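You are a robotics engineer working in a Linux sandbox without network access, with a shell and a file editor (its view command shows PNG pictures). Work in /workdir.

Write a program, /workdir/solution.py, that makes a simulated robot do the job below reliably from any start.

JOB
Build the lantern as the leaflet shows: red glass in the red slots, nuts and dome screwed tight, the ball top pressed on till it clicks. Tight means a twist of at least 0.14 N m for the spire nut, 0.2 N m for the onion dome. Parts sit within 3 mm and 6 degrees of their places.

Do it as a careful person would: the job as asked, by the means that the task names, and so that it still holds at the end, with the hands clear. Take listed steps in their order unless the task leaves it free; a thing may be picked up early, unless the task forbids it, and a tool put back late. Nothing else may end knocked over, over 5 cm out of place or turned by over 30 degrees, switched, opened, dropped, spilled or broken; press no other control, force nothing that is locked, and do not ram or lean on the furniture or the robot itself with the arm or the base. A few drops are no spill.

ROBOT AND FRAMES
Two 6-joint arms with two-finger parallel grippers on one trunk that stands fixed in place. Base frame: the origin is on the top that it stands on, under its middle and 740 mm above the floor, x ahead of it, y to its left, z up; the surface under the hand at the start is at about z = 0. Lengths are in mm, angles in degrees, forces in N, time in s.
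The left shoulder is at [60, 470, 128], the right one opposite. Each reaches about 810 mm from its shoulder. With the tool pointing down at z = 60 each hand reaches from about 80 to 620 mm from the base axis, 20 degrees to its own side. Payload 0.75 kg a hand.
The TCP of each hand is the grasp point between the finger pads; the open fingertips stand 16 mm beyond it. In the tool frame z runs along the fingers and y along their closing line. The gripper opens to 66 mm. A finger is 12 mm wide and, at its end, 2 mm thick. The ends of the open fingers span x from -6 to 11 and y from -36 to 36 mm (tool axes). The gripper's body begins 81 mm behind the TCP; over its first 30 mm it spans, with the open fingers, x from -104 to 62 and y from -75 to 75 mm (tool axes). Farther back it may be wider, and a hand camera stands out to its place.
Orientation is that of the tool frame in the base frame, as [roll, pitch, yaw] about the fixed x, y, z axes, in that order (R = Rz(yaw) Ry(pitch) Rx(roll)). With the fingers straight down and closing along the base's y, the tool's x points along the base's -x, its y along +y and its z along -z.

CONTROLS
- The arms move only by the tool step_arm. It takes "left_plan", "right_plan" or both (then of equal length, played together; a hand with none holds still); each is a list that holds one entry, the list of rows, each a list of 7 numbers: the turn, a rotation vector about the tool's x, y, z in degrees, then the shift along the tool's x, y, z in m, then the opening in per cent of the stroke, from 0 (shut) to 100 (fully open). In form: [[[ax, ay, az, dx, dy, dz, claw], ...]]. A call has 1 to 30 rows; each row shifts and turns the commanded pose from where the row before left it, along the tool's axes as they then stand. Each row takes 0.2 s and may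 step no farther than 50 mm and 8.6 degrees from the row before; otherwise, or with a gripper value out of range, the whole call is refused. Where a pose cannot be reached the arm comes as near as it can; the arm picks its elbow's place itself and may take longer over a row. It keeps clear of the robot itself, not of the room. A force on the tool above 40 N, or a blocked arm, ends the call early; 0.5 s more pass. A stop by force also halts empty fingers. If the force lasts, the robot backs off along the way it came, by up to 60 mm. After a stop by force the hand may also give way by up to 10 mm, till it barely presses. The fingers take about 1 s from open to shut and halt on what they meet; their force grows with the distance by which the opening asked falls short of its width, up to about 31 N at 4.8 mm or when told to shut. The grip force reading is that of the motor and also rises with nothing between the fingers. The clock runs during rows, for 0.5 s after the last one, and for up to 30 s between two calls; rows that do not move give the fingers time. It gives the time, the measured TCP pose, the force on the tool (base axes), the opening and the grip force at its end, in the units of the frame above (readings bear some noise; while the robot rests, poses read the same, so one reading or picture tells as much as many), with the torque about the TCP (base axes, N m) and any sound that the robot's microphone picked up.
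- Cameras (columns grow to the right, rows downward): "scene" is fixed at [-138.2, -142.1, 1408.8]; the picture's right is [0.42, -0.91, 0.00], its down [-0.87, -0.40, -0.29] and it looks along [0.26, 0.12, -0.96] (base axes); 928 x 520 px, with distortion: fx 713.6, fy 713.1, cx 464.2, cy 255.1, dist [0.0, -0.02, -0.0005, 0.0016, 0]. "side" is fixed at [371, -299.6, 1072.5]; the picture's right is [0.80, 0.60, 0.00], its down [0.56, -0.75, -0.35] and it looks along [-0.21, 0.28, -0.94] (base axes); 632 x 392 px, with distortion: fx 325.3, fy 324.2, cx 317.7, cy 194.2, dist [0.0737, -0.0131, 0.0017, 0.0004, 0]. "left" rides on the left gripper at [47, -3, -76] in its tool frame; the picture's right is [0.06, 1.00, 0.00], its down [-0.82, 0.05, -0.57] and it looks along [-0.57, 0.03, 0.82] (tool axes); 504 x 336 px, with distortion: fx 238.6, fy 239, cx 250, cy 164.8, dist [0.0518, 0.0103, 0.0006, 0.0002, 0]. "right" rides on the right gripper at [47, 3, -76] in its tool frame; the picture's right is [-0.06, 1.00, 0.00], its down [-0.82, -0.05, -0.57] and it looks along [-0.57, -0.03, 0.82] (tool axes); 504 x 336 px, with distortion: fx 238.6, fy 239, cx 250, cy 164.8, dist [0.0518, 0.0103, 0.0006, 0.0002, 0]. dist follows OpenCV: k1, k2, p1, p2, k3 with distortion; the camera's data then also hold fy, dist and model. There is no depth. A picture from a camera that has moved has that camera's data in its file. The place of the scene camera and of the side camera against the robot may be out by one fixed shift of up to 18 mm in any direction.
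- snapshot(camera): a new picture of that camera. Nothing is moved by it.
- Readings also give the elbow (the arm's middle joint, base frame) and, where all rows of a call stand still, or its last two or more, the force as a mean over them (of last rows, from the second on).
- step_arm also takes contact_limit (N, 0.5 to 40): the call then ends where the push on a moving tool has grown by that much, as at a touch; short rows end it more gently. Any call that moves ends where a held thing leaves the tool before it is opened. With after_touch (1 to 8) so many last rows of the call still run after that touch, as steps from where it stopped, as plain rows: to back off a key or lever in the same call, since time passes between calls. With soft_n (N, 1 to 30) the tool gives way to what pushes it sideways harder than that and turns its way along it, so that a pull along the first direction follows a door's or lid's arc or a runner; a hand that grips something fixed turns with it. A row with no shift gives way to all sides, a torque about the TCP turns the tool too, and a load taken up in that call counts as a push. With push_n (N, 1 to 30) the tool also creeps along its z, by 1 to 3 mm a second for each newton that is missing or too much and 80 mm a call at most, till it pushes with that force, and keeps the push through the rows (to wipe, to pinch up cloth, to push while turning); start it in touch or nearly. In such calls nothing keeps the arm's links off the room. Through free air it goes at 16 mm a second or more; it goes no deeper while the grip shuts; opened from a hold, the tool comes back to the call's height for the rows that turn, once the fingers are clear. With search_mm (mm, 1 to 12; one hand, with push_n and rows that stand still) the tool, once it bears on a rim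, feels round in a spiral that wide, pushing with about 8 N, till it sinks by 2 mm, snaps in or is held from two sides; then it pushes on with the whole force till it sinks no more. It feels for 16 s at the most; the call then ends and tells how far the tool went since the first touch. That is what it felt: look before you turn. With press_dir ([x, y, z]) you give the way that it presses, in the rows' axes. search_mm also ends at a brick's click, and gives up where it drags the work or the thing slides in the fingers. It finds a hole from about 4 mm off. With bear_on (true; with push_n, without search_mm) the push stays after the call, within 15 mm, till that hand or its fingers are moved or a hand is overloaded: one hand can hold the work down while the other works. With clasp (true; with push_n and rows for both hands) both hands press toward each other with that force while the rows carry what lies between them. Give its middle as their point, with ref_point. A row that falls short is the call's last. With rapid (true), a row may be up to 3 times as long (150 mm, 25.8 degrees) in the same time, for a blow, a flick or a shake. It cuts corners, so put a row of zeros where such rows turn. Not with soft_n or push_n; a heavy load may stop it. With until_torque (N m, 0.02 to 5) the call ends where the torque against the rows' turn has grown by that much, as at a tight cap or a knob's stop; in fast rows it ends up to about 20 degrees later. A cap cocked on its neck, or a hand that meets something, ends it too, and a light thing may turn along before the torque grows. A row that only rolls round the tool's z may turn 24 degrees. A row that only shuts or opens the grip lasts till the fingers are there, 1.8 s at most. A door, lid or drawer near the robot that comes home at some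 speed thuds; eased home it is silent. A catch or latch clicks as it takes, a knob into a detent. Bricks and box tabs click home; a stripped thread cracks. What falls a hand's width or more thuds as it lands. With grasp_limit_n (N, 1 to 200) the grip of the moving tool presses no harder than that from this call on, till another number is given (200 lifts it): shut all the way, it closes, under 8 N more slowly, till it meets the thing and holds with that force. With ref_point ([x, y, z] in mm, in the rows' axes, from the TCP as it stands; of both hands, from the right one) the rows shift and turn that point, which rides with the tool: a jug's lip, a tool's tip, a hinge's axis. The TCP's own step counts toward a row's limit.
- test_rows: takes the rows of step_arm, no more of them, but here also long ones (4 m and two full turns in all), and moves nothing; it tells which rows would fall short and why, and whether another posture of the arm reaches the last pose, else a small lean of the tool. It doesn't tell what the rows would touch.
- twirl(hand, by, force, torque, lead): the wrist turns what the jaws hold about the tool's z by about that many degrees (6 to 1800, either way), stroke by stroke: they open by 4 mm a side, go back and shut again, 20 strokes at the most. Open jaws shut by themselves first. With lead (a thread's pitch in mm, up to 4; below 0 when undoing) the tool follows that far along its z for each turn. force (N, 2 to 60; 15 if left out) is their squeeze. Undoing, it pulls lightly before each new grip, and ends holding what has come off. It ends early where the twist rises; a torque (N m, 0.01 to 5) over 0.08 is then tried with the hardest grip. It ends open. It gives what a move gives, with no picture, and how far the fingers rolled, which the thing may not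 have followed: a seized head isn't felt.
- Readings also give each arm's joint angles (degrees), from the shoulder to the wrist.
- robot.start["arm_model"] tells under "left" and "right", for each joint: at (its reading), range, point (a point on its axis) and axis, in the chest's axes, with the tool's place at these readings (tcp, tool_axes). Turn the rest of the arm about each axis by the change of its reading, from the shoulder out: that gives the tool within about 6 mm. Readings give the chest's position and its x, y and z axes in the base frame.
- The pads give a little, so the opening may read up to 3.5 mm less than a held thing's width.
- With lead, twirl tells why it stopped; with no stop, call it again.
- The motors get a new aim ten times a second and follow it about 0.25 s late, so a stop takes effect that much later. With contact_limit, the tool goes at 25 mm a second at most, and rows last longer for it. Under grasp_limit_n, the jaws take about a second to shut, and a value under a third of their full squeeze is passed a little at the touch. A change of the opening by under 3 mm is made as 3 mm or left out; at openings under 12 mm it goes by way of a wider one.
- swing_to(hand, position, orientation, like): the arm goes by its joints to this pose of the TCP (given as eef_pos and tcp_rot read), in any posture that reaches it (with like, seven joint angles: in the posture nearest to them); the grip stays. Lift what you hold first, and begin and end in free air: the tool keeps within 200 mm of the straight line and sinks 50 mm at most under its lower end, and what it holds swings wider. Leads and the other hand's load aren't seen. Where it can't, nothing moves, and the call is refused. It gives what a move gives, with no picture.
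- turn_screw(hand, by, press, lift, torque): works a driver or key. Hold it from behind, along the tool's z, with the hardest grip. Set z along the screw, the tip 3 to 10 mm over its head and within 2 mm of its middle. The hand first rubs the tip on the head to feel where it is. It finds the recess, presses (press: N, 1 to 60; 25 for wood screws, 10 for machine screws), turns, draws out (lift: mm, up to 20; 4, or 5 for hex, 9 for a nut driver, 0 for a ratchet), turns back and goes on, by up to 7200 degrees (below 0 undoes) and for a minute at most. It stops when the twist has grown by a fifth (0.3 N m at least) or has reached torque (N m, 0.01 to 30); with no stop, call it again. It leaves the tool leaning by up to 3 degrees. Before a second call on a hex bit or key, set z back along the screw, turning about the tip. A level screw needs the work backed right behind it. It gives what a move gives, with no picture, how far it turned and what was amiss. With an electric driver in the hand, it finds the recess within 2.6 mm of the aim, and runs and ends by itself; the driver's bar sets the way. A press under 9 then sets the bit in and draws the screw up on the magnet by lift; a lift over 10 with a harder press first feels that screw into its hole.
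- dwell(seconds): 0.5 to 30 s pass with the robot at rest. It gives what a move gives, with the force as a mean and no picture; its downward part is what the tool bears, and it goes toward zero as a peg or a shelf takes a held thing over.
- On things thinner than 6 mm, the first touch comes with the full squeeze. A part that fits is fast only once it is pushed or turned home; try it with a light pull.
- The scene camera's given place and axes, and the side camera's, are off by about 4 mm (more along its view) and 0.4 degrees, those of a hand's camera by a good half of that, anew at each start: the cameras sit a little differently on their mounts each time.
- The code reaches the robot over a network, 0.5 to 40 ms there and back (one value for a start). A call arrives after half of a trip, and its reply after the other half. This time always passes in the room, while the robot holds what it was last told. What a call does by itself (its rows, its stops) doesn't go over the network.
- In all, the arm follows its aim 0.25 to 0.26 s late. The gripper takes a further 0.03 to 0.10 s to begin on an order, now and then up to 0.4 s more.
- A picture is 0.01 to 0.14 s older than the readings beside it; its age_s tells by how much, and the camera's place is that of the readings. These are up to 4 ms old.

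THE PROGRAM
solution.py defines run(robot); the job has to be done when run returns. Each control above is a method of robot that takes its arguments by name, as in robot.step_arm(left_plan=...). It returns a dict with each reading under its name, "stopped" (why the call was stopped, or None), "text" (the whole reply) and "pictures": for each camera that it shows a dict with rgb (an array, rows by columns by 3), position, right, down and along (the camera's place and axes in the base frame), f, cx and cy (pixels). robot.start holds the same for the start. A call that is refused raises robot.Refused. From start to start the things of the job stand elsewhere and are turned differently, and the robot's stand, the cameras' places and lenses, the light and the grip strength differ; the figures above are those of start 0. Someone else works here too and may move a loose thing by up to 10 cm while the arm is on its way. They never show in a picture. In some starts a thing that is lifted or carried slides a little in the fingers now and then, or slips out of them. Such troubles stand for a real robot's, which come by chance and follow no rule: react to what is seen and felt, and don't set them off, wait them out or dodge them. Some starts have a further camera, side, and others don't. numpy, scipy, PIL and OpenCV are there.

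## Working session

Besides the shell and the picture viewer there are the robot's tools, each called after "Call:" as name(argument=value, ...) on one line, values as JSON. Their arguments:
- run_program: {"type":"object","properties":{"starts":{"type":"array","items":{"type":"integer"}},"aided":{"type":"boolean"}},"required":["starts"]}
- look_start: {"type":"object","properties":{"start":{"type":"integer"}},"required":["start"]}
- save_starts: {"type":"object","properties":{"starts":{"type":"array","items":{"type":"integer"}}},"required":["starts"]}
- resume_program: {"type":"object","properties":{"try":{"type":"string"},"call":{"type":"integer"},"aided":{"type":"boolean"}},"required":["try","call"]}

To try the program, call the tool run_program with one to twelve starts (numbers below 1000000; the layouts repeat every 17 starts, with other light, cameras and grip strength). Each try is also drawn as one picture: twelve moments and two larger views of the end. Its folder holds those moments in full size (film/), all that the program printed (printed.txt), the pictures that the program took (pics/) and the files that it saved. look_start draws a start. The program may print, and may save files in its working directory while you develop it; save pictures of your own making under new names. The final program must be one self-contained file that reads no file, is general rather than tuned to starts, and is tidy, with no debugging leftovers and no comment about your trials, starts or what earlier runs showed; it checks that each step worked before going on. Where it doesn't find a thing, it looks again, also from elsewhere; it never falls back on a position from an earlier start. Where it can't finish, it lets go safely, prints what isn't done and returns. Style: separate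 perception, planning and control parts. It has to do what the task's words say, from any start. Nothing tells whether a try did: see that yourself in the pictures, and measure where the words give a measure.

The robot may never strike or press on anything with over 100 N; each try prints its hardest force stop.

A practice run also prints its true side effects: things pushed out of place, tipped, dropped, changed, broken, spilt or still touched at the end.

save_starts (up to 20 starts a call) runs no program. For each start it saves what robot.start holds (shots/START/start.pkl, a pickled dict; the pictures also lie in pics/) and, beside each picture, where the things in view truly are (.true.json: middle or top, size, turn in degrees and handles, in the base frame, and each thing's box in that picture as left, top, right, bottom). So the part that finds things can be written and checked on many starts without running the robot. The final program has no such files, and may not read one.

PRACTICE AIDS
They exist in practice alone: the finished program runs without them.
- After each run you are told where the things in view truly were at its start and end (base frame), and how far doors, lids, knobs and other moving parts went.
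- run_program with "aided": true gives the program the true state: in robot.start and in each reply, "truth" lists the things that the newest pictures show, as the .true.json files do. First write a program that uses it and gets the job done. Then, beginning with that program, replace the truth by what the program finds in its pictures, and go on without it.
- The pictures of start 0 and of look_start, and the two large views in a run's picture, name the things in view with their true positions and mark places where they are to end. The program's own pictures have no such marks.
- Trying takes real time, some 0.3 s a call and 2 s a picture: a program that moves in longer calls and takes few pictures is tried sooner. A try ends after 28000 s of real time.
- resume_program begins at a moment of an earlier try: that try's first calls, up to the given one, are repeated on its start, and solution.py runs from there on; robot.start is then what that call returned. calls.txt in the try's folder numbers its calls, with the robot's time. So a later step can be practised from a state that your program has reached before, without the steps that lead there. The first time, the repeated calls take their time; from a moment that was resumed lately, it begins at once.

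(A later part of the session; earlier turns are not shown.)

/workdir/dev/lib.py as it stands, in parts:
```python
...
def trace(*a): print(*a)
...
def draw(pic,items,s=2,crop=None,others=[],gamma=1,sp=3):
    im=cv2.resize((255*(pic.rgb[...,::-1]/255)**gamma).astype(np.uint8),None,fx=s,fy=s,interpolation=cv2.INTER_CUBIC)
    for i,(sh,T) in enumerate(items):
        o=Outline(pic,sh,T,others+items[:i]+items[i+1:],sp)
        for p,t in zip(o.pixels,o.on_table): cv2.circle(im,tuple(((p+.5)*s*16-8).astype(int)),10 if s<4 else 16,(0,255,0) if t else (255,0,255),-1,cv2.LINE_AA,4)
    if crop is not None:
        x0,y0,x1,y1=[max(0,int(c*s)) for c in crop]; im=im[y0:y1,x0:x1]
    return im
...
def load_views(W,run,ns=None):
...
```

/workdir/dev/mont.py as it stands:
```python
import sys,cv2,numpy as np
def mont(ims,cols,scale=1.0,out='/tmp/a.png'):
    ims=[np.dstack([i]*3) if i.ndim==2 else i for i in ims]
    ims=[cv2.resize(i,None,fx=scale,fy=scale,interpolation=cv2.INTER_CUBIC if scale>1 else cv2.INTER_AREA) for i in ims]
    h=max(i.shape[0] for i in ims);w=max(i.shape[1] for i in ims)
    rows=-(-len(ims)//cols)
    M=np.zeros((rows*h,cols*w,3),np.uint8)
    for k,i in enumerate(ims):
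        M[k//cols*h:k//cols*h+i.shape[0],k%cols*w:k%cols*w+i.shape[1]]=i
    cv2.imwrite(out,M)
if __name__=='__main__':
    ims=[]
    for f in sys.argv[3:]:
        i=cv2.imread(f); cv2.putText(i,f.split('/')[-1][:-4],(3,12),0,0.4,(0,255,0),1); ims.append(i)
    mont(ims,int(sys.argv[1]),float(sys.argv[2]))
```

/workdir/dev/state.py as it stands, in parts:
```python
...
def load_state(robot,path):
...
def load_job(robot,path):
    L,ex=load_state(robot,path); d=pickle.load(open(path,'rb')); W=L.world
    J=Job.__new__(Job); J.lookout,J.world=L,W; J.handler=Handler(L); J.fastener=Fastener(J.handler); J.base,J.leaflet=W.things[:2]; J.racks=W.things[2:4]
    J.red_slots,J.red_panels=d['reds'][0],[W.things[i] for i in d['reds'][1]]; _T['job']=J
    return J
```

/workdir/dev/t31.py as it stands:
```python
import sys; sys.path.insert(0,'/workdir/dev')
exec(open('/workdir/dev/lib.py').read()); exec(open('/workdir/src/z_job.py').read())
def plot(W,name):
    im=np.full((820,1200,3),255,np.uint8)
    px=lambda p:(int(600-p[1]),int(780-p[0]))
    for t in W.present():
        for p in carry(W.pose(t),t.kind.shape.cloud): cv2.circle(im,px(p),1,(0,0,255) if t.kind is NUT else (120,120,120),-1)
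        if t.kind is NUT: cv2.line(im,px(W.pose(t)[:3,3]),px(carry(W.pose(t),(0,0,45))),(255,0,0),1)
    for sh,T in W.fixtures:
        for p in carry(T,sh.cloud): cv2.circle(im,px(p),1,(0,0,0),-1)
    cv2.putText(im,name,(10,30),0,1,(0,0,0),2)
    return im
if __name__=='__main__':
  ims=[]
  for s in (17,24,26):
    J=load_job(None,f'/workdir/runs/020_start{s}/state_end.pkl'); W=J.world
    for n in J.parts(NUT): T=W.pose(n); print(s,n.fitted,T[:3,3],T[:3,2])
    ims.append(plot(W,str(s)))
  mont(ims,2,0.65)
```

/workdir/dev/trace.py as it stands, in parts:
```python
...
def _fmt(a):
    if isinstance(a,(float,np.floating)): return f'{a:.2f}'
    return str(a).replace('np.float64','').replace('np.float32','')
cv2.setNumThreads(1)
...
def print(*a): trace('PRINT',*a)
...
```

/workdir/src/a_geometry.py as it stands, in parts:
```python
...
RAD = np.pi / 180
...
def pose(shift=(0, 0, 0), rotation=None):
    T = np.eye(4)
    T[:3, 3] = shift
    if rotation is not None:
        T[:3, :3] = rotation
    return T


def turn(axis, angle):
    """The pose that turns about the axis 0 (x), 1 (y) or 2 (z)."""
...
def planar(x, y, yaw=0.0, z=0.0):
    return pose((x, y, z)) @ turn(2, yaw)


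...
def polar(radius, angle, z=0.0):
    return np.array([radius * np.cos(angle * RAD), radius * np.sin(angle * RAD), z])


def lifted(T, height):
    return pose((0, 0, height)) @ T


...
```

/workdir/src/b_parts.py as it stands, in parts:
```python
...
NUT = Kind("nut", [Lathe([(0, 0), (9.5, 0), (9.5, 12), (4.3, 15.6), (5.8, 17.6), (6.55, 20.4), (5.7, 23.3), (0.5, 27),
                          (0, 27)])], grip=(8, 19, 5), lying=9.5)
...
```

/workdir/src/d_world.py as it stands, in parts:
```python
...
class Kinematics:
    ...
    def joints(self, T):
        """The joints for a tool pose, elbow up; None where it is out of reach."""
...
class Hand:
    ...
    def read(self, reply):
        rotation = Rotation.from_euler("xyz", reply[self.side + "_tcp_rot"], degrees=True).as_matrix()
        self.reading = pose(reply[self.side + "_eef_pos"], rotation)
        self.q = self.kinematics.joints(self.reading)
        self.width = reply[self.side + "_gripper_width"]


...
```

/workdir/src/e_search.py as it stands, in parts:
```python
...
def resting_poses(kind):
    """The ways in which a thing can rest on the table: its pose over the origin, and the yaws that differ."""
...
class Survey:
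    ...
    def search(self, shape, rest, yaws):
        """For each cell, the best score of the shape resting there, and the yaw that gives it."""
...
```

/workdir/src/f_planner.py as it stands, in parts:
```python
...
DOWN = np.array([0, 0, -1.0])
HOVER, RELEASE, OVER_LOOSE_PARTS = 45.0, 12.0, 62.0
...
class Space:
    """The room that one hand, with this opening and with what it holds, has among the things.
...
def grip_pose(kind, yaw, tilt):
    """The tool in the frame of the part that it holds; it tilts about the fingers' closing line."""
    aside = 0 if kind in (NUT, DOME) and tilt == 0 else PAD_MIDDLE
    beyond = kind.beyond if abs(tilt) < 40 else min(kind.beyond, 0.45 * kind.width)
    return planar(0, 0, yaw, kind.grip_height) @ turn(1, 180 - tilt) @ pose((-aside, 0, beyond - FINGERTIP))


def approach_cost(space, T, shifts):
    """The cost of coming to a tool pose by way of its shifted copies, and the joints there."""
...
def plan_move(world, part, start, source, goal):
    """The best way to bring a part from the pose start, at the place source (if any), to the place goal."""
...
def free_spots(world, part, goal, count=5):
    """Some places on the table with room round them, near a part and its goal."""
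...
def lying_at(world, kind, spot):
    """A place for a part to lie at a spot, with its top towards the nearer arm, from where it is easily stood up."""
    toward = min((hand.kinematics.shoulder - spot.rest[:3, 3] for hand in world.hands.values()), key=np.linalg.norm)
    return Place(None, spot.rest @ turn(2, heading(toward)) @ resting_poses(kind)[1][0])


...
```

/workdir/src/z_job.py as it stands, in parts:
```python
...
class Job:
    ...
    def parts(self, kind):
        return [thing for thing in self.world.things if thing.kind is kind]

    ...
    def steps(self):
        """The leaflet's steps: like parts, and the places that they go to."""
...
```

View /tmp/a.png

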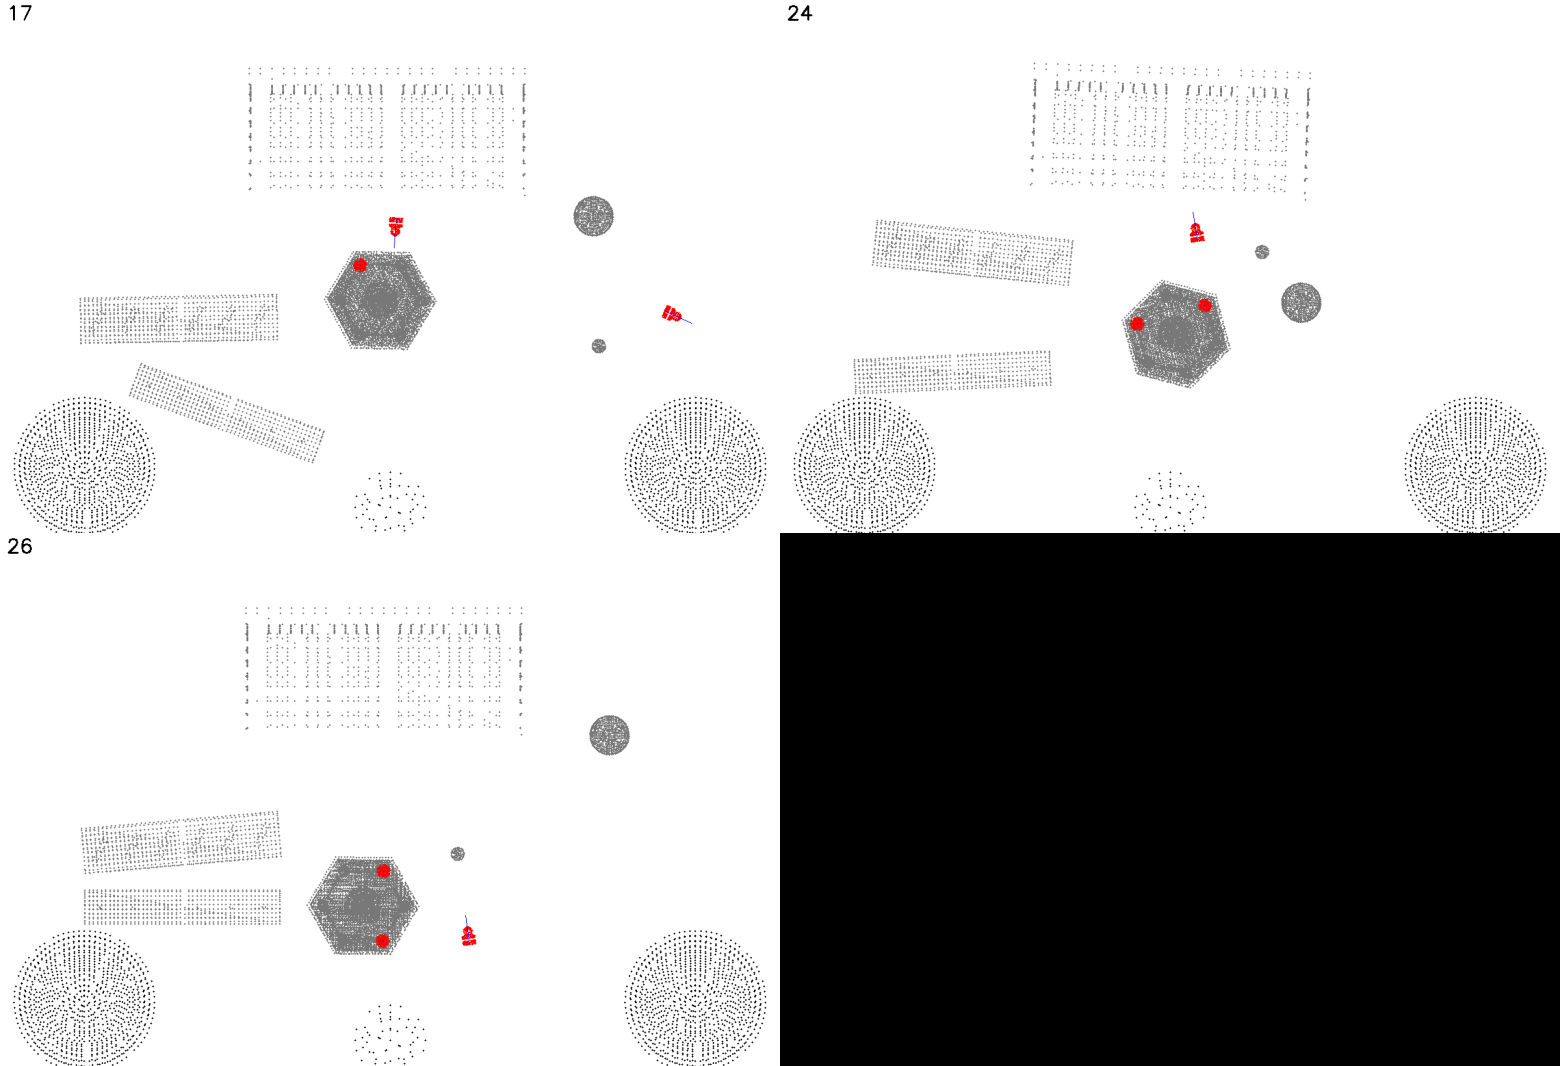

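```bash
cd /workdir; export OMP_NUM_THREADS=1 OPENBLAS_NUM_THREADS=1; cat > dev/t32.py <<'E'
exec(open('/workdir/dev/t31.py').read().split("if __name__")[0])
for s in (17,24,26):
    J=load_job(None,f'/workdir/runs/020_start{s}/state_end.pkl'); W=J.world
    goals=J.steps()[6][1]
    for n in J.parts(NUT):
        if n.fitted: continue
        T=W.pose(n); print('==',s,T[:3,3],T[:3,2])
        for hand in W.hands.values():
            sp=Space(W,hand,NUT.opening,[n],alone=True); ok=[]
            for tilt in (42,52,60,72,82,90,98,108,120,130):
                for yaw in (0,180):
                    for roll in (-30,-20,-9,0,9,20,30):
                        c,q=approach_cost(sp,T@grip_pose(NUT,yaw+roll,tilt*(1 if yaw==0 else -1)),[-HOVER*DOWN]); 
                        c2,q=approach_cost(sp,T@grip_pose(NUT,yaw+roll,-tilt*(1 if yaw==0 else -1)),[-HOVER*DOWN]); 
                        if min(c,c2)<np.inf: ok.append((tilt,yaw,roll,round(min(c,c2),1)))
            print(hand.side,[(a,b,c,float(d)) for a,b,c,d in ok][:40])
        for st in free_spots(W,n,goals[0]):
            ly=lying_at(W,NUT,st)
            print(st.rest[:2,3],plan_move(W,n,T,None,st).cost,plan_move(W,n,T,None,ly).cost,plan_move(W,n,ly.pose(W),ly,st).cost,[round(plan_move(W,n,st.pose(W),st,g).cost,1) for g in goals])
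E
python3 dev/t32.py | sed 's/np.float64//g'
```

```text
== 17 [ 301.11 -423.      9.12] [-0.4  -0.91  0.  ]
left []
right [(72, 180, 0, 0.3), (82, 0, -9, 1.0), (82, 0, 0, 0.4), (82, 0, 9, 0.5), (82, 180, -9, 0.2), (82, 180, 0, 0.2), (82, 180, 9, 0.2), (90, 0, -9, 0.4), (90, 0, 0, 0.4), (90, 0, 9, 0.4), (90, 180, -9, 0.2), (90, 180, 0, 0.2), (90, 180, 9, 0.1), (98, 0, -9, 0.4), (98, 0, 0, 0.4), (98, 0, 9, 0.5), (98, 180, -9, 0.2), (98, 180, 0, 0.2), (98, 180, 9, 0.1), (108, 0, 0, 0.5), (108, 180, 0, 0.1), (120, 0, 0, 0.5), (120, 180, 0, 0.1), (130, 0, 0, 0.5), (130, 180, 0, 0.1)]
[ 260. -170.] inf 1.695497129041016 inf [inf, (3.3), inf]
[ 320. -215.] inf 1.342929855913567 inf [inf, (3.1), inf]
[ 170. -125.] inf 1.5540495580814793 inf [inf, (3.3), inf]
[ 335. -290.] inf 1.30333273794992 inf [inf, (3.1), inf]
[ 410. -425.] inf 1.3233803242191415 inf [inf, (3.1), inf]
== 17 [443.82  -9.55   9.21] [-1.    0.08 -0.  ]
left []
right []
[ 260. -170.] inf inf inf [inf, (3.3), inf]
[ 200. -125.] inf inf inf [inf, (3.3), inf]
[ 320. -215.] inf inf inf [inf, (3.1), inf]
[ 125. -110.] inf inf inf [(5.3), (3.4), (5.0)]
[200. 115.] inf inf inf [(3.6), inf, (3.4)]
== 24 [409.44 -42.73   8.95] [ 0.99  0.16 -0.  ]
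left []
right [(90, 0, 0, 0.8), (90, 0, 9, 1.3), (98, 0, 9, 0.6)]
[140. 115.] inf 2.0365174600321687 inf [(3.0), (3.4), inf]
[ 155. -125.] inf inf inf [inf, (3.4), (3.2)]
[ 200. -185.] inf inf inf [inf, (3.3), (3.1)]
[ 380. -290.] inf inf inf [inf, (2.9), (2.7)]
[410.  70.] inf inf 5.531535575250553 [(2.8), (3.1), inf]
== 26 [ 147.34 -122.42    8.95] [ 0.99  0.13 -0.  ]
left [(98, 0, -9, 0.6), (98, 180, -9, 0.9)]
right [(82, 0, 0, 1.7), (82, 0, 9, 0.2), (82, 180, 9, 0.4), (90, 0, 0, 0.2), (90, 0, 9, 0.2), (90, 180, 0, 0.4), (90, 180, 9, 0.4), (98, 0, -9, 0.5), (98, 0, 0, 0.3), (98, 0, 9, 0.2), (98, 180, -9, 1.0), (98, 180, 0, 0.3), (98, 180, 9, 0.3), (108, 0, 0, 0.3), (108, 180, 0, 0.3), (120, 0, 0, 0.4), (120, 180, 0, 0.2), (130, 0, 0, 0.4), (130, 180, 0, 0.2)]
[ 155. -125.] inf 2.4175001067865813 inf [inf, (3.0), (3.3)]
[ 215. -170.] inf 2.04155125234346 inf [inf, (2.8), (3.1)]
[ 290. -200.] inf 2.04155125234346 inf [inf, (2.7), (2.9)]
[ 110. -185.] inf 2.04155125234346 inf [inf, (3.0), (3.3)]
[ 350. -245.] inf 2.04155125234346 inf [inf, (2.6), (2.8)]
```

```bash
cd /workdir; export OMP_NUM_THREADS=1 OPENBLAS_NUM_THREADS=1; cat > dev/t33.py <<'E'
exec(open('/workdir/dev/t31.py').read().split("if __name__")[0])
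J=load_job(None,f'/workdir/runs/020_start17/state_end.pkl'); W=J.world
n=[n for n in J.parts(NUT) if not n.fitted][0]; hand=W.hands['right']
sp=Space(W,hand,NUT.opening,W.things,alone=True)
t0=time.time()
for r in (250,300,350,400,450,500,550):
    spot=hand.kinematics.shoulder*(1,1,0)+polar(r,40)
    print('r',r)
    for tilt,lean in ((42,2),(46,6),(52,12),(58,18)):
      for sg in (1,-1):
        leaning = pose((0, 0, NUT.width / 2 * np.sin(abs(lean) * RAD))) @ turn(1, sg*lean)
        def code(T):
            if sp.joints(T) is None or sp.joints(lifted(T,45)) is None: return '.'
            c=approach_cost(sp,T,[-45*DOWN])[0]
            return 'x' if c==np.inf else str(min(9,int(c)))
        put=''.join(code(planar(*spot[:2],40+yaw)@leaning@grip_pose(NUT,0,sg*tilt)) for yaw in range(0,360,15))
        pick=''.join(min(code(planar(*spot[:2],40+yaw)@resting_poses(NUT)[1][0]@grip_pose(NUT,y,sg*tilt)).replace('.','~') for y in (0,180)) for yaw in range(0,360,15))
        print(sg*tilt,put,' ',pick)
print(time.time()-t0)
E
python3 dev/t33.py
```

```text
r 250
42 ...10000001..51000000...   xxxxxxxxxx~~~~~xxxxxxxxx
-42 000000000......100000000   ~62000000~~~~~~10000002~
46 ...10000001..51000000...   222222222~~~~~~422222222
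-46 000000000......100000000   ~51000000~~~~~~10000001~
52 ...10000001..51000000...   000000000~~~~~3000000000
-52 000000000......100000000   ~51000000~~~~~210000001~
58 ..310000001..51000000...   000000000~~~~~1000000000
-58 000000000......100000000   ~51000000~~~~~100000001~
r 300
42 ..000000001..4100000000.   xxxxxxxxxxx~~~xxxxxxxxxx
-42 00000000000...0000000000   ~5100000001~~~100000001~
46 ..000000001..4100000000.   22222222223~~~3222222222
-46 00000000000...0000000000   ~5100000001~~~100000001~
52 ..000000001..4100000000.   00000000000~~30000000000
-52 00000000000...0000000000   ~4100000000~~2000000001~
58 ..000000001..4100000000.   00000000000~~10000000000
-58 00000000000...0000000000   ~40000000001~1000000000~
r 350
42 ..000000000..4000000000.   xxxxxxxxxxx~~~xxxxxxxxxx
-42 00000000000...0000000000   ~4000000001~~~100000000~
46 ..000000000..40000000003   22222222222~~~2222222222
-46 00000000000...0000000000   ~4000000000~~~000000000~
52 .3000000000..40000000003   000000000002~20000000000
-52 00000000000...0000000000   ~40000000002~2000000000~
58 .3000000000..40000000003   000000000001~10000000000
-58 00000000000...0000000000   ~30000000001~1000000000~
r 400
42 .2000000000..30000000002   xxxxxxxxxxx~~~xxxxxxxxxx
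-42 000000000002.20000000000   ~4100000000~~~000000001~
46 .2000000000..30000000002   33322223333~~~3333222233
-46 000000000002.20000000000   ~3000000000~~~000000000~
52 .2000000000..30000000002   000000000002~20000000000
-52 000000000002.20000000000   ~30000000002~2000000000~
58 .2000000000..30000000002   000000000001~10000000000
-58 000000000002.20000000000   ~30000000001~1000000000~
r 450
42 .2000000001...1000000002   ~~~xxxxxxxx~~~xxxxxxxx~~
-42 ..1000000002.2000000001.   ~~~10000000~~~00000001~~
46 .2000000001...1000000002   ~~532233333~~~333332235~
-46 ..1000000002.2000000001.   ~~2000000003~3000000002~
52 .2000000001...1000000002   210000000001~10000000001
-52 ..1000000002.2000000001.   ~30000000001~10000000003
58 .2000000001...1000000002   000000000000~00000000000
-58 ..1000000002.2000000001.   ~2000000000010000000000~
r 500
42 .10000000.......00000001   ~~~~xxxxxxx~~~xxxxxxx~~~
-42 ....00000001.10000000...   ~~~~3000000~~~0000003~~~
46 .10000000.......00000001   ~~~~43333334~43333334~~~
-46 ....00000001.10000000...   ~~~~10000002~20000001~~~
52 .10000000.......00000001   ~~~~00000001~10000000~~~
-52 ....00000001.10000000...   ~~~~00000001~10000000~~~
58 .10000000.......00000001   ~~~100000000~000000001~~
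-58 ....00000001.10000000...   ~~~0000000000000000000~~
r 550
42 .000000...........000000   ~~~~~~xxxxxx~xxxxxx~~~~~
-42 ......000001.100000.....   ~~~~~~000001~100000~~~~~
46 .000000...........000000   ~~~~~~333334~433333~~~~~
-46 ......000001.100000.....   ~~~~~~000001~100000~~~~~
52 .000000...........000000   ~~~~~~000000~000000~~~~~
-52 ......000001.100000.....   ~~~~~~0000001000000~~~~~
58 .000000...........000000   ~~~~~2000000~0000002~~~~
-58 ......000001.100000.....   ~~~~~200000000000002~~~~
3.8517768383026123
```

```bash
cd /workdir; grep -E "^\[(82[0-9]|83[0-9]|84[0-9]|85[0-7]) " runs/020_start19/trace.txt | cut -c1-170; grep -B4 "TROUBLE the base" runs/020_start{25,28,29}/trace.txt | grep " fit " | cut -c1-170 | head -30; python3 dev/mont.py 2 0.7 runs/020_start19/f0839_{base,roof}.jpg runs/020_start25/f0714_{base,roof}.jpg
```

```text
[820 1077s] lifted 17.80 [107.94 174.55  24.85]
[822 1082s] settle 21.60 [-0.03  0.03  0.54  0.01  0.13  0.17] [0. 0. 0. 0. 0. 0.]
[823 1082s] fit 823 base match 0.71 n 289 cost 2.81 d [-0.29 -0.14  0.14 -0.03  0.05 -0.35]
[823 1082s] fit 823 roof match 0.58 n 238 cost 22.18 d [-1.5  -0.3  -0.3   0.09 -0.03  0.21]
[823 1082s] fit 823 nut match 0.52 n 81 cost 3.48 d [-0.76 -0.39  1.13  0.09  1.21  0.  ]
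[823 1082s] held 0.52 17.80 [-0.72 -0.26  1.    0.08  1.21  0.  ] spread 0.59
[824 1084s] settle 18.10 [ 1.29  0.38 -0.05 -0.02 -0.06  0.16] [0. 0. 0. 0. 0. 0.]
[825 1084s] settle 15.10 [-0.02 -0.14 -0.34 -0.06  0.04 -0.12] [-0.9  -0.27  0.03  0.01  0.02 -0.1 ]
[826 1085s] settle 12.60 [-0.39 -0.13  0.35 -0.02 -0.06 -0.11] [-0.89 -0.16  0.2   0.02  0.01 -0.03]
[827 1086s] sink 3.60 reached 7.02 [ 1.14 -0.36  3.42 -0.12 -0.41 -0.09] [4.5, -6.4, 12.0]
[828 1087s] sink 1.20 reached 7.02 [ 1.14 -0.36  5.82 -0.11 -0.41  0.01] [5.7, -11.6, 18.1]
[829 1089s] rocked 1.50 6.92
[830 1090s] sink 1.20 reached 6.92 [ 1.17 -0.44  5.72 -0.4  -0.51  0.03] [3.7, -6.5, 16.2]
[831 1092s] rocked 3.00 6.90
[832 1092s] fit 832 base match 0.68 n 305 cost 2.29 d [ 0.33  0.05  0.19  0.    0.01 -0.17]
[832 1092s] fit 832 roof match 0.48 n 238 cost 20.12 d [-1.24 -0.15  0.3   0.06 -0.14 -0.18]
[832 1092s] fit 832 nut match 0.60 n 80 cost 2.53 d [-0.12 -0.17  0.4   0.    1.89  0.  ]
[832 1092s] held 0.60 17.80 [-0.81 -0.34  1.35  0.08  3.11  0.  ] spread 0.55
[836 1096s] run [ 0.08 -0.01  0.02  0.02] 17.80
[839 1101s] fit 839 base None
[839 1101s] fit 839 roof None
[839 1101s] PRINT Trouble: the base is not where it was.
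[839 1101s] TROUBLE the base is not where it was [267.03  46.59 135.03] ['fasten', 'screw', 'regrip', 'measure', 'observe_host'] 
[839 1101s] CHECKPOINT trouble839 call 839
[844 1107s] fit 842 base match 0.84 n 138 cost 0.46 d [-0.5   0.06  0.37 -0.01  0.05 -0.38]
[844 1107s] fit 844 base match 0.64 n 226 cost 0.89 d [-0.95 -0.35  0.23  0.02  0.1   0.06]
[848 1114s] fit 848 base match 0.79 n 263 cost 1.96 d [ 0.8   0.84 -0.03  0.11  0.1  -0.1 ]
[848 1114s] fit 848 roof match 0.69 n 263 cost 3.16 d [-0.51  0.05 -0.03  0.16 -0.01  0.14]
[848 1114s] fit 848 nut match 0.71 n 73 cost 4.64 d [-0.28  1.01  0.59 -0.64  1.21  0.02]
[849 1116s] settle 0.50 [ 0.68  0.07  1.81 -0.1  -0.1  -0.12] [0. 0. 0. 0. 0. 0.]
[850 1118s] regrip 5.76 [ 0.86 -1.11 20.1 ]
[854 1121s] run [0.   0.05 0.04 0.01] 17.90
[857 1126s] fit 857 base None
[857 1126s] fit 857 roof None
[857 1126s] PRINT Trouble: the base is not where it was.
[857 1126s] TROUBLE the base is not where it was [266.53  45.86 135.54] ['fasten', 'screw', 'regrip', 'measure', 'observe_host'] 
[857 1126s] CHECKPOINT trouble857 call 857
runs/020_start25/trace.txt-[714 930s] fit 714 base None
runs/020_start25/trace.txt-[714 930s] fit 714 roof None
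runs/020_start25/trace.txt-[738 956s] fit 738 base None
runs/020_start25/trace.txt-[738 956s] fit 738 roof match 0.36 n 210 cost 17.02 d [-0.31 -0.08 -1.37  0.07 -0.12 -0.04]
runs/020_start25/trace.txt-[760 981s] fit 760 base None
runs/020_start25/trace.txt-[760 981s] fit 760 roof None
runs/020_start25/trace.txt-[783 1008s] fit 783 base None
runs/020_start25/trace.txt-[783 1008s] fit 783 roof match 0.35 n 214 cost 26.46 d [ 0.05  0.2  -1.78  0.07 -0.12 -0.04]
runs/020_start25/trace.txt-[806 1034s] fit 806 base None
runs/020_start25/trace.txt-[806 1034s] fit 806 roof match 0.24 n 213 cost 13.38 d [ 0.71 -0.49  0.38 -0.09 -0.17  0.01]
runs/020_start25/trace.txt-[829 1060s] fit 829 base None
runs/020_start25/trace.txt-[829 1060s] fit 829 roof None
runs/020_start25/trace.txt-[852 1086s] fit 852 base None
runs/020_start25/trace.txt-[852 1086s] fit 852 roof None
runs/020_start25/trace.txt-[875 1111s] fit 875 base None
runs/020_start25/trace.txt-[875 1111s] fit 875 roof None
runs/020_start25/trace.txt-[898 1138s] fit 898 base None
runs/020_start25/trace.txt-[898 1138s] fit 898 roof match 0.33 n 212 cost 14.51 d [ 0.3  -0.39 -1.13  0.11 -0.1  -0.04]
runs/020_start25/trace.txt-[924 1165s] fit 924 base None
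runs/020_start25/trace.txt-[924 1165s] fit 924 roof match 0.25 n 204 cost 10.39 d [ 0.39 -0.52  0.34 -0.08 -0.22 -0.01]
runs/020_start25/trace.txt-[1193 1487s] fit 1193 base None
runs/020_start25/trace.txt-[1193 1487s] fit 1193 roof None
runs/020_start28/trace.txt-[938 1232s] fit 938 base None
runs/020_start28/trace.txt-[938 1232s] fit 938 roof None
runs/020_start28/trace.txt-[1045 1345s] fit 1045 base None
runs/020_start28/trace.txt-[1045 1345s] fit 1045 roof None
runs/020_start29/trace.txt-[458 617s] fit 458 base match 0.40 n 213 cost 0.38 d [0.14 0.33 0.07 0.04 0.   0.03]
runs/020_start29/trace.txt-[664 867s] fit 664 base None
runs/020_start29/trace.txt-[664 867s] fit 664 roof None
```

View /tmp/a.png

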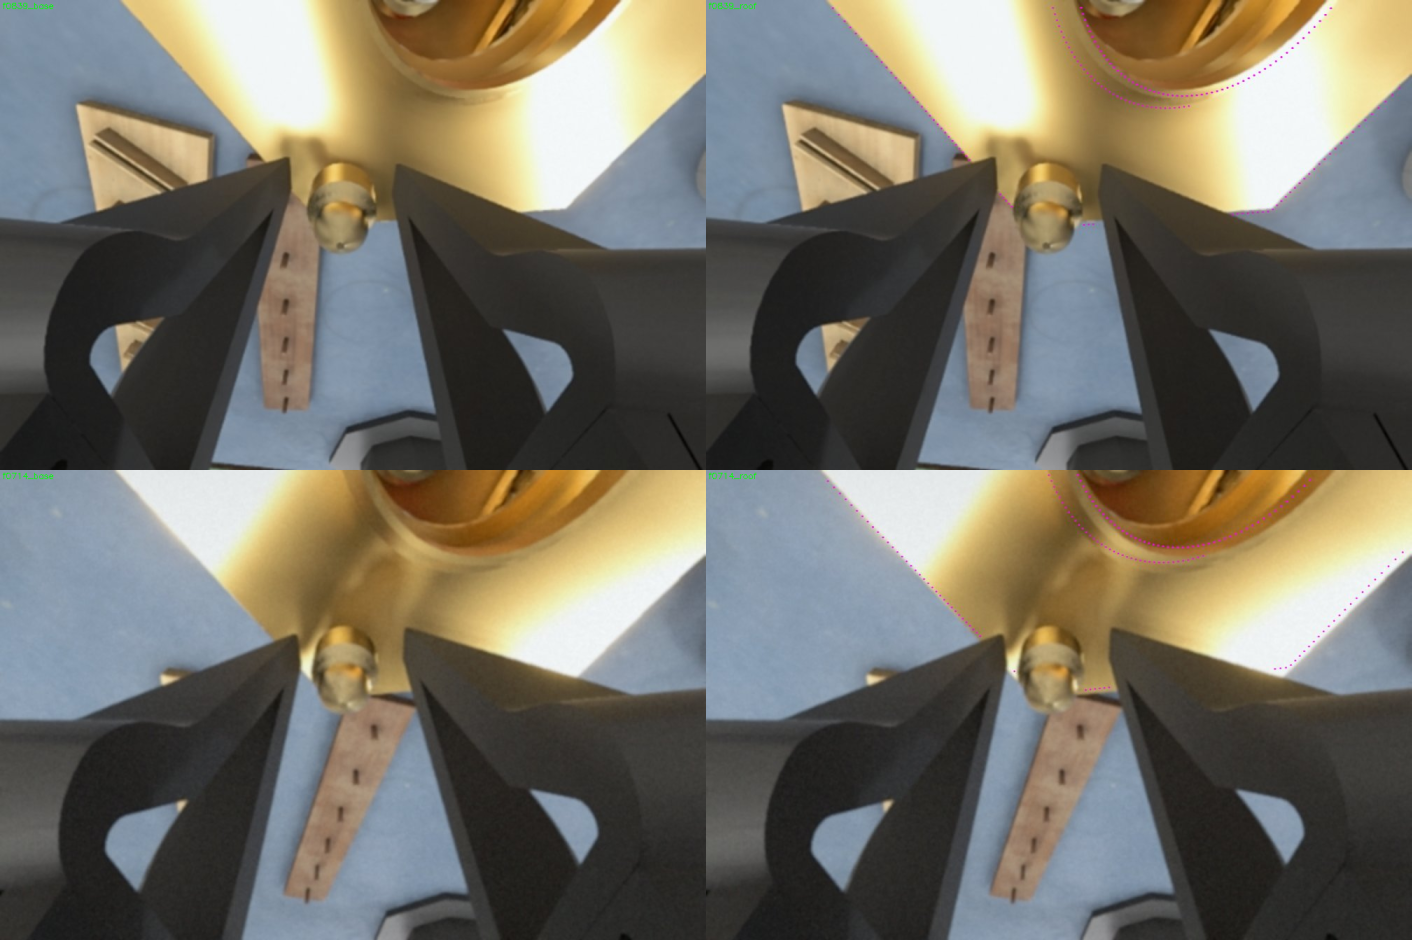

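```bash
cd /workdir; awk -F'[][ ]' '$2>=668 && $2<=705' runs/020_start22/trace.txt | cut -c1-170 | grep -v CHECKP; awk -F'[][ ]' '$2>=796 && $2<=815' runs/020_start22/trace.txt | grep -E "grip|lift|move"; echo;  awk -F'[][ ]' '$2>=684 && $2<=697' runs/020_start27/trace.txt | cut -c1-190 | grep -v CHECKP; ls runs/020_start22/f06[89]*nut* runs/020_start27/f06[89]*nut*
```

```text
[668 858s] lifted 55.40 [ 265.57 -278.56   34.1 ]
[670 862s] settle 25.60 [ 1.44  0.15  1.6  -0.19 -0.52  0.11] [0. 0. 0. 0. 0. 0.]
[671 862s] fit 671 base None
[671 862s] fit 671 roof match 0.77 n 581 cost 1.01 d [-0.22 -0.27 -0.34  0.05 -0.13 -0.09]
[671 862s] held 0.77 55.40 [-0.18 -0.17 -0.31  0.05 -0.12 -0.09] spread 0.63
[672 863s] settle 22.10 [ 1.42 -0.54  0.69 -0.16 -0.45  0.11] [0. 0. 0. 0. 0. 0.]
[673 864s] settle 19.10 [ 1.23  0.31  1.09 -0.07 -0.48  0.1 ] [-0.99  0.38 -0.34  0.05  0.14 -0.06]
[674 864s] settle 16.60 [-1.46  0.7   0.71  0.06  0.01 -0.02] [-1.86  0.16 -0.89  0.07  0.28 -0.12]
[675 865s] settle 16.20 [-1.65  0.92 -1.3   0.06  0.01  0.08] [-0.84 -0.33 -1.24  0.05  0.27 -0.11]
[676 866s] settle 15.80 [ 0.23 -0.02 -0.8  -0.    0.12  0.08] [ 0.32 -0.97 -0.59  0.03  0.27 -0.16]
[677 867s] sink 7.60 reached 6.50 [ 0.37 -0.53 -1.1   0.09  0.09  0.05] [2.1, 5.4, 0.8]
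[678 868s] sink -4.00 reached -0.80 [ 0.87  0.21  3.2   0.35 -0.08  0.03] [2.2, 8.3, 7.6]
[681 871s] fit 681 base match 0.71 n 38 cost 0.57 d [-0.01  0.42  0.22  0.01 -0.02 -0.05]
[681 871s] fit 681 roof match 0.87 n 417 cost 0.77 d [ 0.06 -0.53 -0.54 -0.29 -0.29 -0.12]
[681 871s] placed roof 0.87 [ 0.05 -0.48 -0.5  -0.28 -0.28 -0.12]
[681 871s] DONE 15 roof [252.51 -26.81 126.68] TRUE lantern roof [247.0, -26.0, 126.0] yaw -89.0 tilt 0 z [112.0, 140.0]
[681 871s] move nut right 2.97 tilt 0.00 direct True [251.46  35.47 116.52]
[683 874s] fit 683 nut match 0.73 n 72 cost 1.28 d [-0.83  0.25  0.39 -0.17  0.07 -0.01]
[684 876s] settle 18 [ 2.6   2.39  8.81  0.67 -0.66 -0.2 ] [0. 0. 0. 0. 0. 0.]
[685 876s] fit 685 nut match 0.73 n 87 cost 3.80 d [ 0.16  0.03  0.88 -0.61  0.21 -0.  ]
[686 877s] settle 4 [ 3.67  1.27  8.6   0.31 -0.6  -0.14] [0. 0. 0. 0. 0. 0.]
[687 878s] gripped nut 12.00 33.10
[687 878s] PRINT Trouble: the nut is not in the right hand.
[687 878s] TROUBLE the nut is not in the right hand [413.13 -66.59  13.83] ['take', 'check_width'] 
[695 889s] patches [(0.95, (415.0), (-67.0))]
[699 896s] identify [415.08 -67.02  10.  ] [('nut', (1.48), 1), ('ball', (1.23), 1), ('nut', (1.04), 0)]
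[699 896s] fit 697 nut match 0.62 n 59 cost 0.46 d [ 0.33  0.09  0.44 -0.01 -0.03 -0.02]
[699 896s] fit 699 nut match 0.64 n 62 cost 1.29 d [-0.27  0.11 -0.18  0.13 -0.09  0.06]
[699 896s] move nut right 3.00 tilt 0.00 direct True [251.47  35.48 116.49]
[701 901s] fit 701 nut match 0.75 n 72 cost 0.91 d [-0.2   0.38  0.59  0.03 -0.09 -0.01]
[702 902s] settle 18 [ 2.44  2.05  8.99  0.77 -0.79 -0.16] [0. 0. 0. 0. 0. 0.]
[703 902s] fit 703 nut match 0.73 n 87 cost 3.14 d [ 0.02 -0.49  0.66  0.32 -0.51 -0.01]
[704 904s] settle 4 [ 3.23  1.46  9.24  0.43 -0.66 -0.1 ] [0. 0. 0. 0. 0. 0.]
[705 905s] gripped nut 12.20 32.90
[705 905s] PRINT Trouble: the nut is not in the right hand.
[705 905s] TROUBLE the nut is not in the right hand [413.85 -68.    13.77] ['take', 'check_width'] 

[685 927s] fit 685 nut match 0.57 n 86 cost 6.37 d [ 1.02 -0.83 -1.19 -0.01  0.01  0.06]
[686 929s] settle 18 [ 0.42  1.44  0.64  0.3  -0.16  0.05] [0. 0. 0. 0. 0. 0.]
[687 930s] settle 8 [ 0.37  0.2   0.78  0.13 -0.19  0.11] [-0.3  -1.01 -0.32 -0.09  0.05 -0.03]
[688 930s] fit 688 nut match 0.65 n 116 cost 3.87 d [-0.28  0.4  -0.04  0.92 -0.73 -0.02]
[689 931s] settle 4 [-0.66  0.07  0.58  0.2   0.02  0.21] [-0.3  -1.01 -0.32 -0.09  0.05 -0.03]
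[690 932s] settle 0.50 [-0.6  -0.99  0.59 -0.15  0.3  -0.07] [ 0.17 -1.05 -0.61 -0.15  0.04 -0.16]
[691 932s] settle 0.10 [-0.47 -0.91  0.98 -0.11  0.21 -0.06] [ 0.58 -0.36 -0.91 -0.11 -0.05 -0.11]
[692 933s] settle -0.30 [-0.24 -0.62  1.52 -0.23 -0.05  0.27] [ 0.91  0.28 -1.4  -0.07 -0.11 -0.08]
[693 934s] settle -0.70 [-0.24 -0.62  1.92 -0.23 -0.05  0.27] [ 1.08  0.71 -2.16 -0.   -0.1  -0.24]
[694 934s] settle -1.10 [-0.24 -0.62  2.42 -0.23 -0.05  0.28] [ 1.25  1.15 -3.12  0.06 -0.08 -0.41]
[695 935s] REPLY step_arm stopped in row 1 (right hand): the force on the tool passed its limit at 40 N (the readings are from after the stop); the commanded pose is now the measured one
[695 935s] PRINT The right arm stopped: stopped in row 1 (right hand): the force on the tool passed its limit at 40 N (the readings are from after the stop); the commanded pose is now the me
[696 936s] gripped nut 37.70 0.00
[696 936s] PRINT Trouble: the nut is not in the right hand.
[696 936s] TROUBLE the nut is not in the right hand [ 241.72 -169.1     8.99] ['take', 'check_width'] 
runs/020_start22/f0683_nut.jpg
runs/020_start22/f0685_nut.jpg
runs/020_start22/f0697_nut.jpg
runs/020_start22/f0699_nut.jpg
runs/020_start27/f0685_nut.jpg
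runs/020_start27/f0688_nut.jpg
```

```bash
cd /workdir; awk -F'[][ ]' '$2>=478 && $2<=540' runs/020_start30/trace.txt | cut -c1-190 | grep -v CHECKP | head -50; ls runs/020_start30/pics | tail -70 | grep png | tr '\n' ' '
```

```text
[478 635s] fit 478 panel rack match 0.76 n 392 cost 0.33 d [-0.21 -1.19 -0.11 -0.01 -0.02  0.95] LOOSE
[478 635s] fit 478 panel match 0.87 n 139 cost 1.68 d [-0.24 -0.53 -0.23  0.07 -0.15 -1.01]
[479 636s] settle 4 [-0.4   0.51  0.14 -0.14 -0.08  0.04] [-0.61  0.27 -0.5   0.01  0.11 -0.04]
[480 637s] settle 0.50 [-0.71  0.56 -0.07 -0.15 -0.07  0.11] [-0.33 -0.08 -0.57  0.05  0.13 -0.06]
[481 638s] gripped panel 1.60 32.90
[482 640s] REPLY step_arm stopped in row 3 (left hand): the held thing left the tool; the commanded pose is now the measured one
[482 640s] PRINT The left arm stopped: stopped in row 3 (left hand): the held thing left the tool; the commanded pose is now the measured one
[483 641s] lifted 0.00 [342.02 356.27  47.17]
[483 641s] PRINT Trouble: the panel is not in the left hand.
[483 641s] TROUBLE the panel is not in the left hand [343.33 357.82  94.13] ['take', 'check_width'] TRUE pierced brass panel [330.0, 376.0, 63.0] yaw -50.0 tilt 25 z [11.0, 115.0]
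[489 649s] fit 487 panel rack match 0.78 n 265 cost 1.22 d [ 0.26  0.29  0.6  -0.02  0.06 -0.05]
[489 649s] fit 489 panel rack match 0.64 n 319 cost 2.65 d [ 0.36  0.56 -0.94  0.23  0.06  0.31]
[493 654s] fit 491 panel match 0.37 n 66 cost 4.21 d [-0.54  1.54 -0.51 -1.1   1.18 -1.01]
[493 654s] fit 493 panel match 0.10 n 117 cost 7.43 d [-3.1   0.58  2.48 -0.05 -0.44 -0.5 ]
[499 663s] patches [(0.78, (313.0), (457.0))]
[503 667s] identify [313.02 457.31  10.  ] []
[536 710s] patches []
578_right.png 580_right.png 582_right.png 585_left.png 587_left.png 589_left.png 591_left.png 593_left.png 595_left.png 597_left.png 599_left.png 602_right.png 604_right.png 607_right.png 609_right.png 611_right.png 613_right.png 615_right.png 617_right.png 620_left.png 622_left.png 624_left.png 626_left.png 628_left.png 630_left.png 632_left.png 634_left.png 638_right.png 640_right.png 642_right.png 644_right.png 646_right.png 648_right.png 650_right.png 652_right.png 
```

```bash
cd /workdir; export OMP_NUM_THREADS=1 OPENBLAS_NUM_THREADS=1; cat > dev/t34.py <<'E'
exec(open('/workdir/dev/t31.py').read().split("if __name__")[0])
run=sys.argv[1]; ns=[int(a) for a in sys.argv[3:]]
L,_=load_state(None,f'/workdir/runs/{run}/state_end.pkl'); W=L.world
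V=load_views(W,run,ns); ims=[]
for n,v in V.items():
    im=draw(v.picture,[],1,gamma=.8); cv2.putText(im,str(n),(3,12),0,0.4,(0,255,0),1); ims.append(im)
mont(ims,3 if len(ims)>4 else 2,float(sys.argv[2]))
E
python3 dev/t34.py 020_start30 1 487 489 491 493 495 497 499 501 503
```

```text
(no output)
```

View /tmp/a.png

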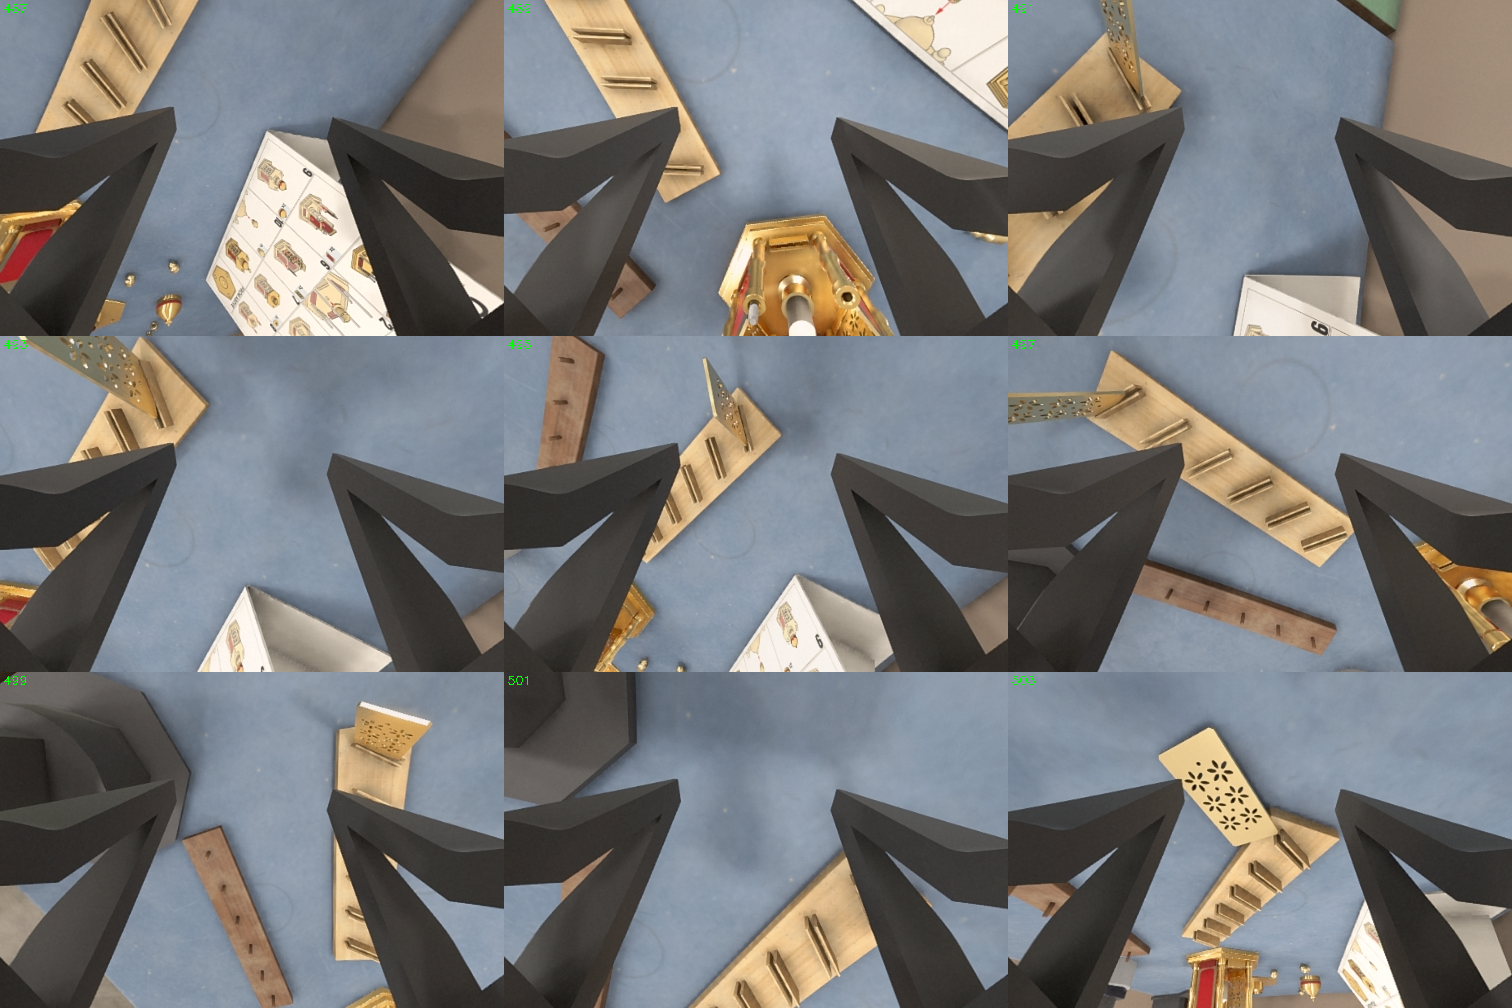

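```bash
cd /workdir; export OMP_NUM_THREADS=1 OPENBLAS_NUM_THREADS=1; ls runs/020_start30/f0*panel.jpg | head -40 | tr '\n' ' '; cat > dev/t35.py <<'E'
exec(open('/workdir/dev/t31.py').read().split("if __name__")[0])
run='020_start30'
J=load_job(None,f'/workdir/runs/{run}/state_done8.pkl'); W=J.world
import re
ns=sorted({int(m.group(1)) for l in open(f'/workdir/runs/{run}/trace.txt') for m in [re.search(r'fit (\d+) panel match',l)] if m})
V=load_views(W,run,ns[:12]+[503]+ns[-8:]); ims=[]
for n,v in V.items():
    im=draw(v.picture,[],1,gamma=.8); cv2.putText(im,str(n),(3,12),0,0.4,(0,255,0),1); ims.append(im)
mont(ims[:8]+ims[-4:],4,0.8)
E
python3 dev/t35.py; ls start0/pics
```

```text
runs/020_start30/f0300_panel.jpg runs/020_start30/f0303_panel.jpg runs/020_start30/f0311_panel.jpg runs/020_start30/f0314_panel.jpg runs/020_start30/f0324_panel.jpg runs/020_start30/f0325_panel.jpg runs/020_start30/f0339_panel.jpg runs/020_start30/f0341_panel.jpg runs/020_start30/f0344_panel.jpg runs/020_start30/f0353_panel.jpg runs/020_start30/f0356_panel.jpg runs/020_start30/f0365_panel.jpg runs/020_start30/f0367_panel.jpg runs/020_start30/f0370_panel.jpg runs/020_start30/f0378_panel.jpg runs/020_start30/f0381_panel.jpg runs/020_start30/f0394_panel.jpg runs/020_start30/f0396_panel.jpg runs/020_start30/f0399_panel.jpg runs/020_start30/f0407_panel.jpg runs/020_start30/f0410_panel.jpg runs/020_start30/f0419_panel.jpg runs/020_start30/f0422_panel.jpg runs/020_start30/f0425_panel.jpg runs/020_start30/f0433_panel.jpg runs/020_start30/f0436_panel.jpg runs/020_start30/f0445_panel.jpg runs/020_start30/f0448_panel.jpg runs/020_start30/f0451_panel.jpg runs/020_start30/f0459_panel.jpg runs/020_start30/f0462_panel.jpg runs/020_start30/f0473_panel.jpg runs/020_start30/f0475_panel.jpg runs/020_start30/f0478_panel.jpg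 runs/020_start30/f0491_panel.jpg runs/020_start30/f0493_panel.jpg 000_left.json
000_left.png
000_right.json
000_right.png
000_scene.json
000_scene.png
000_side.json
000_side.png
```

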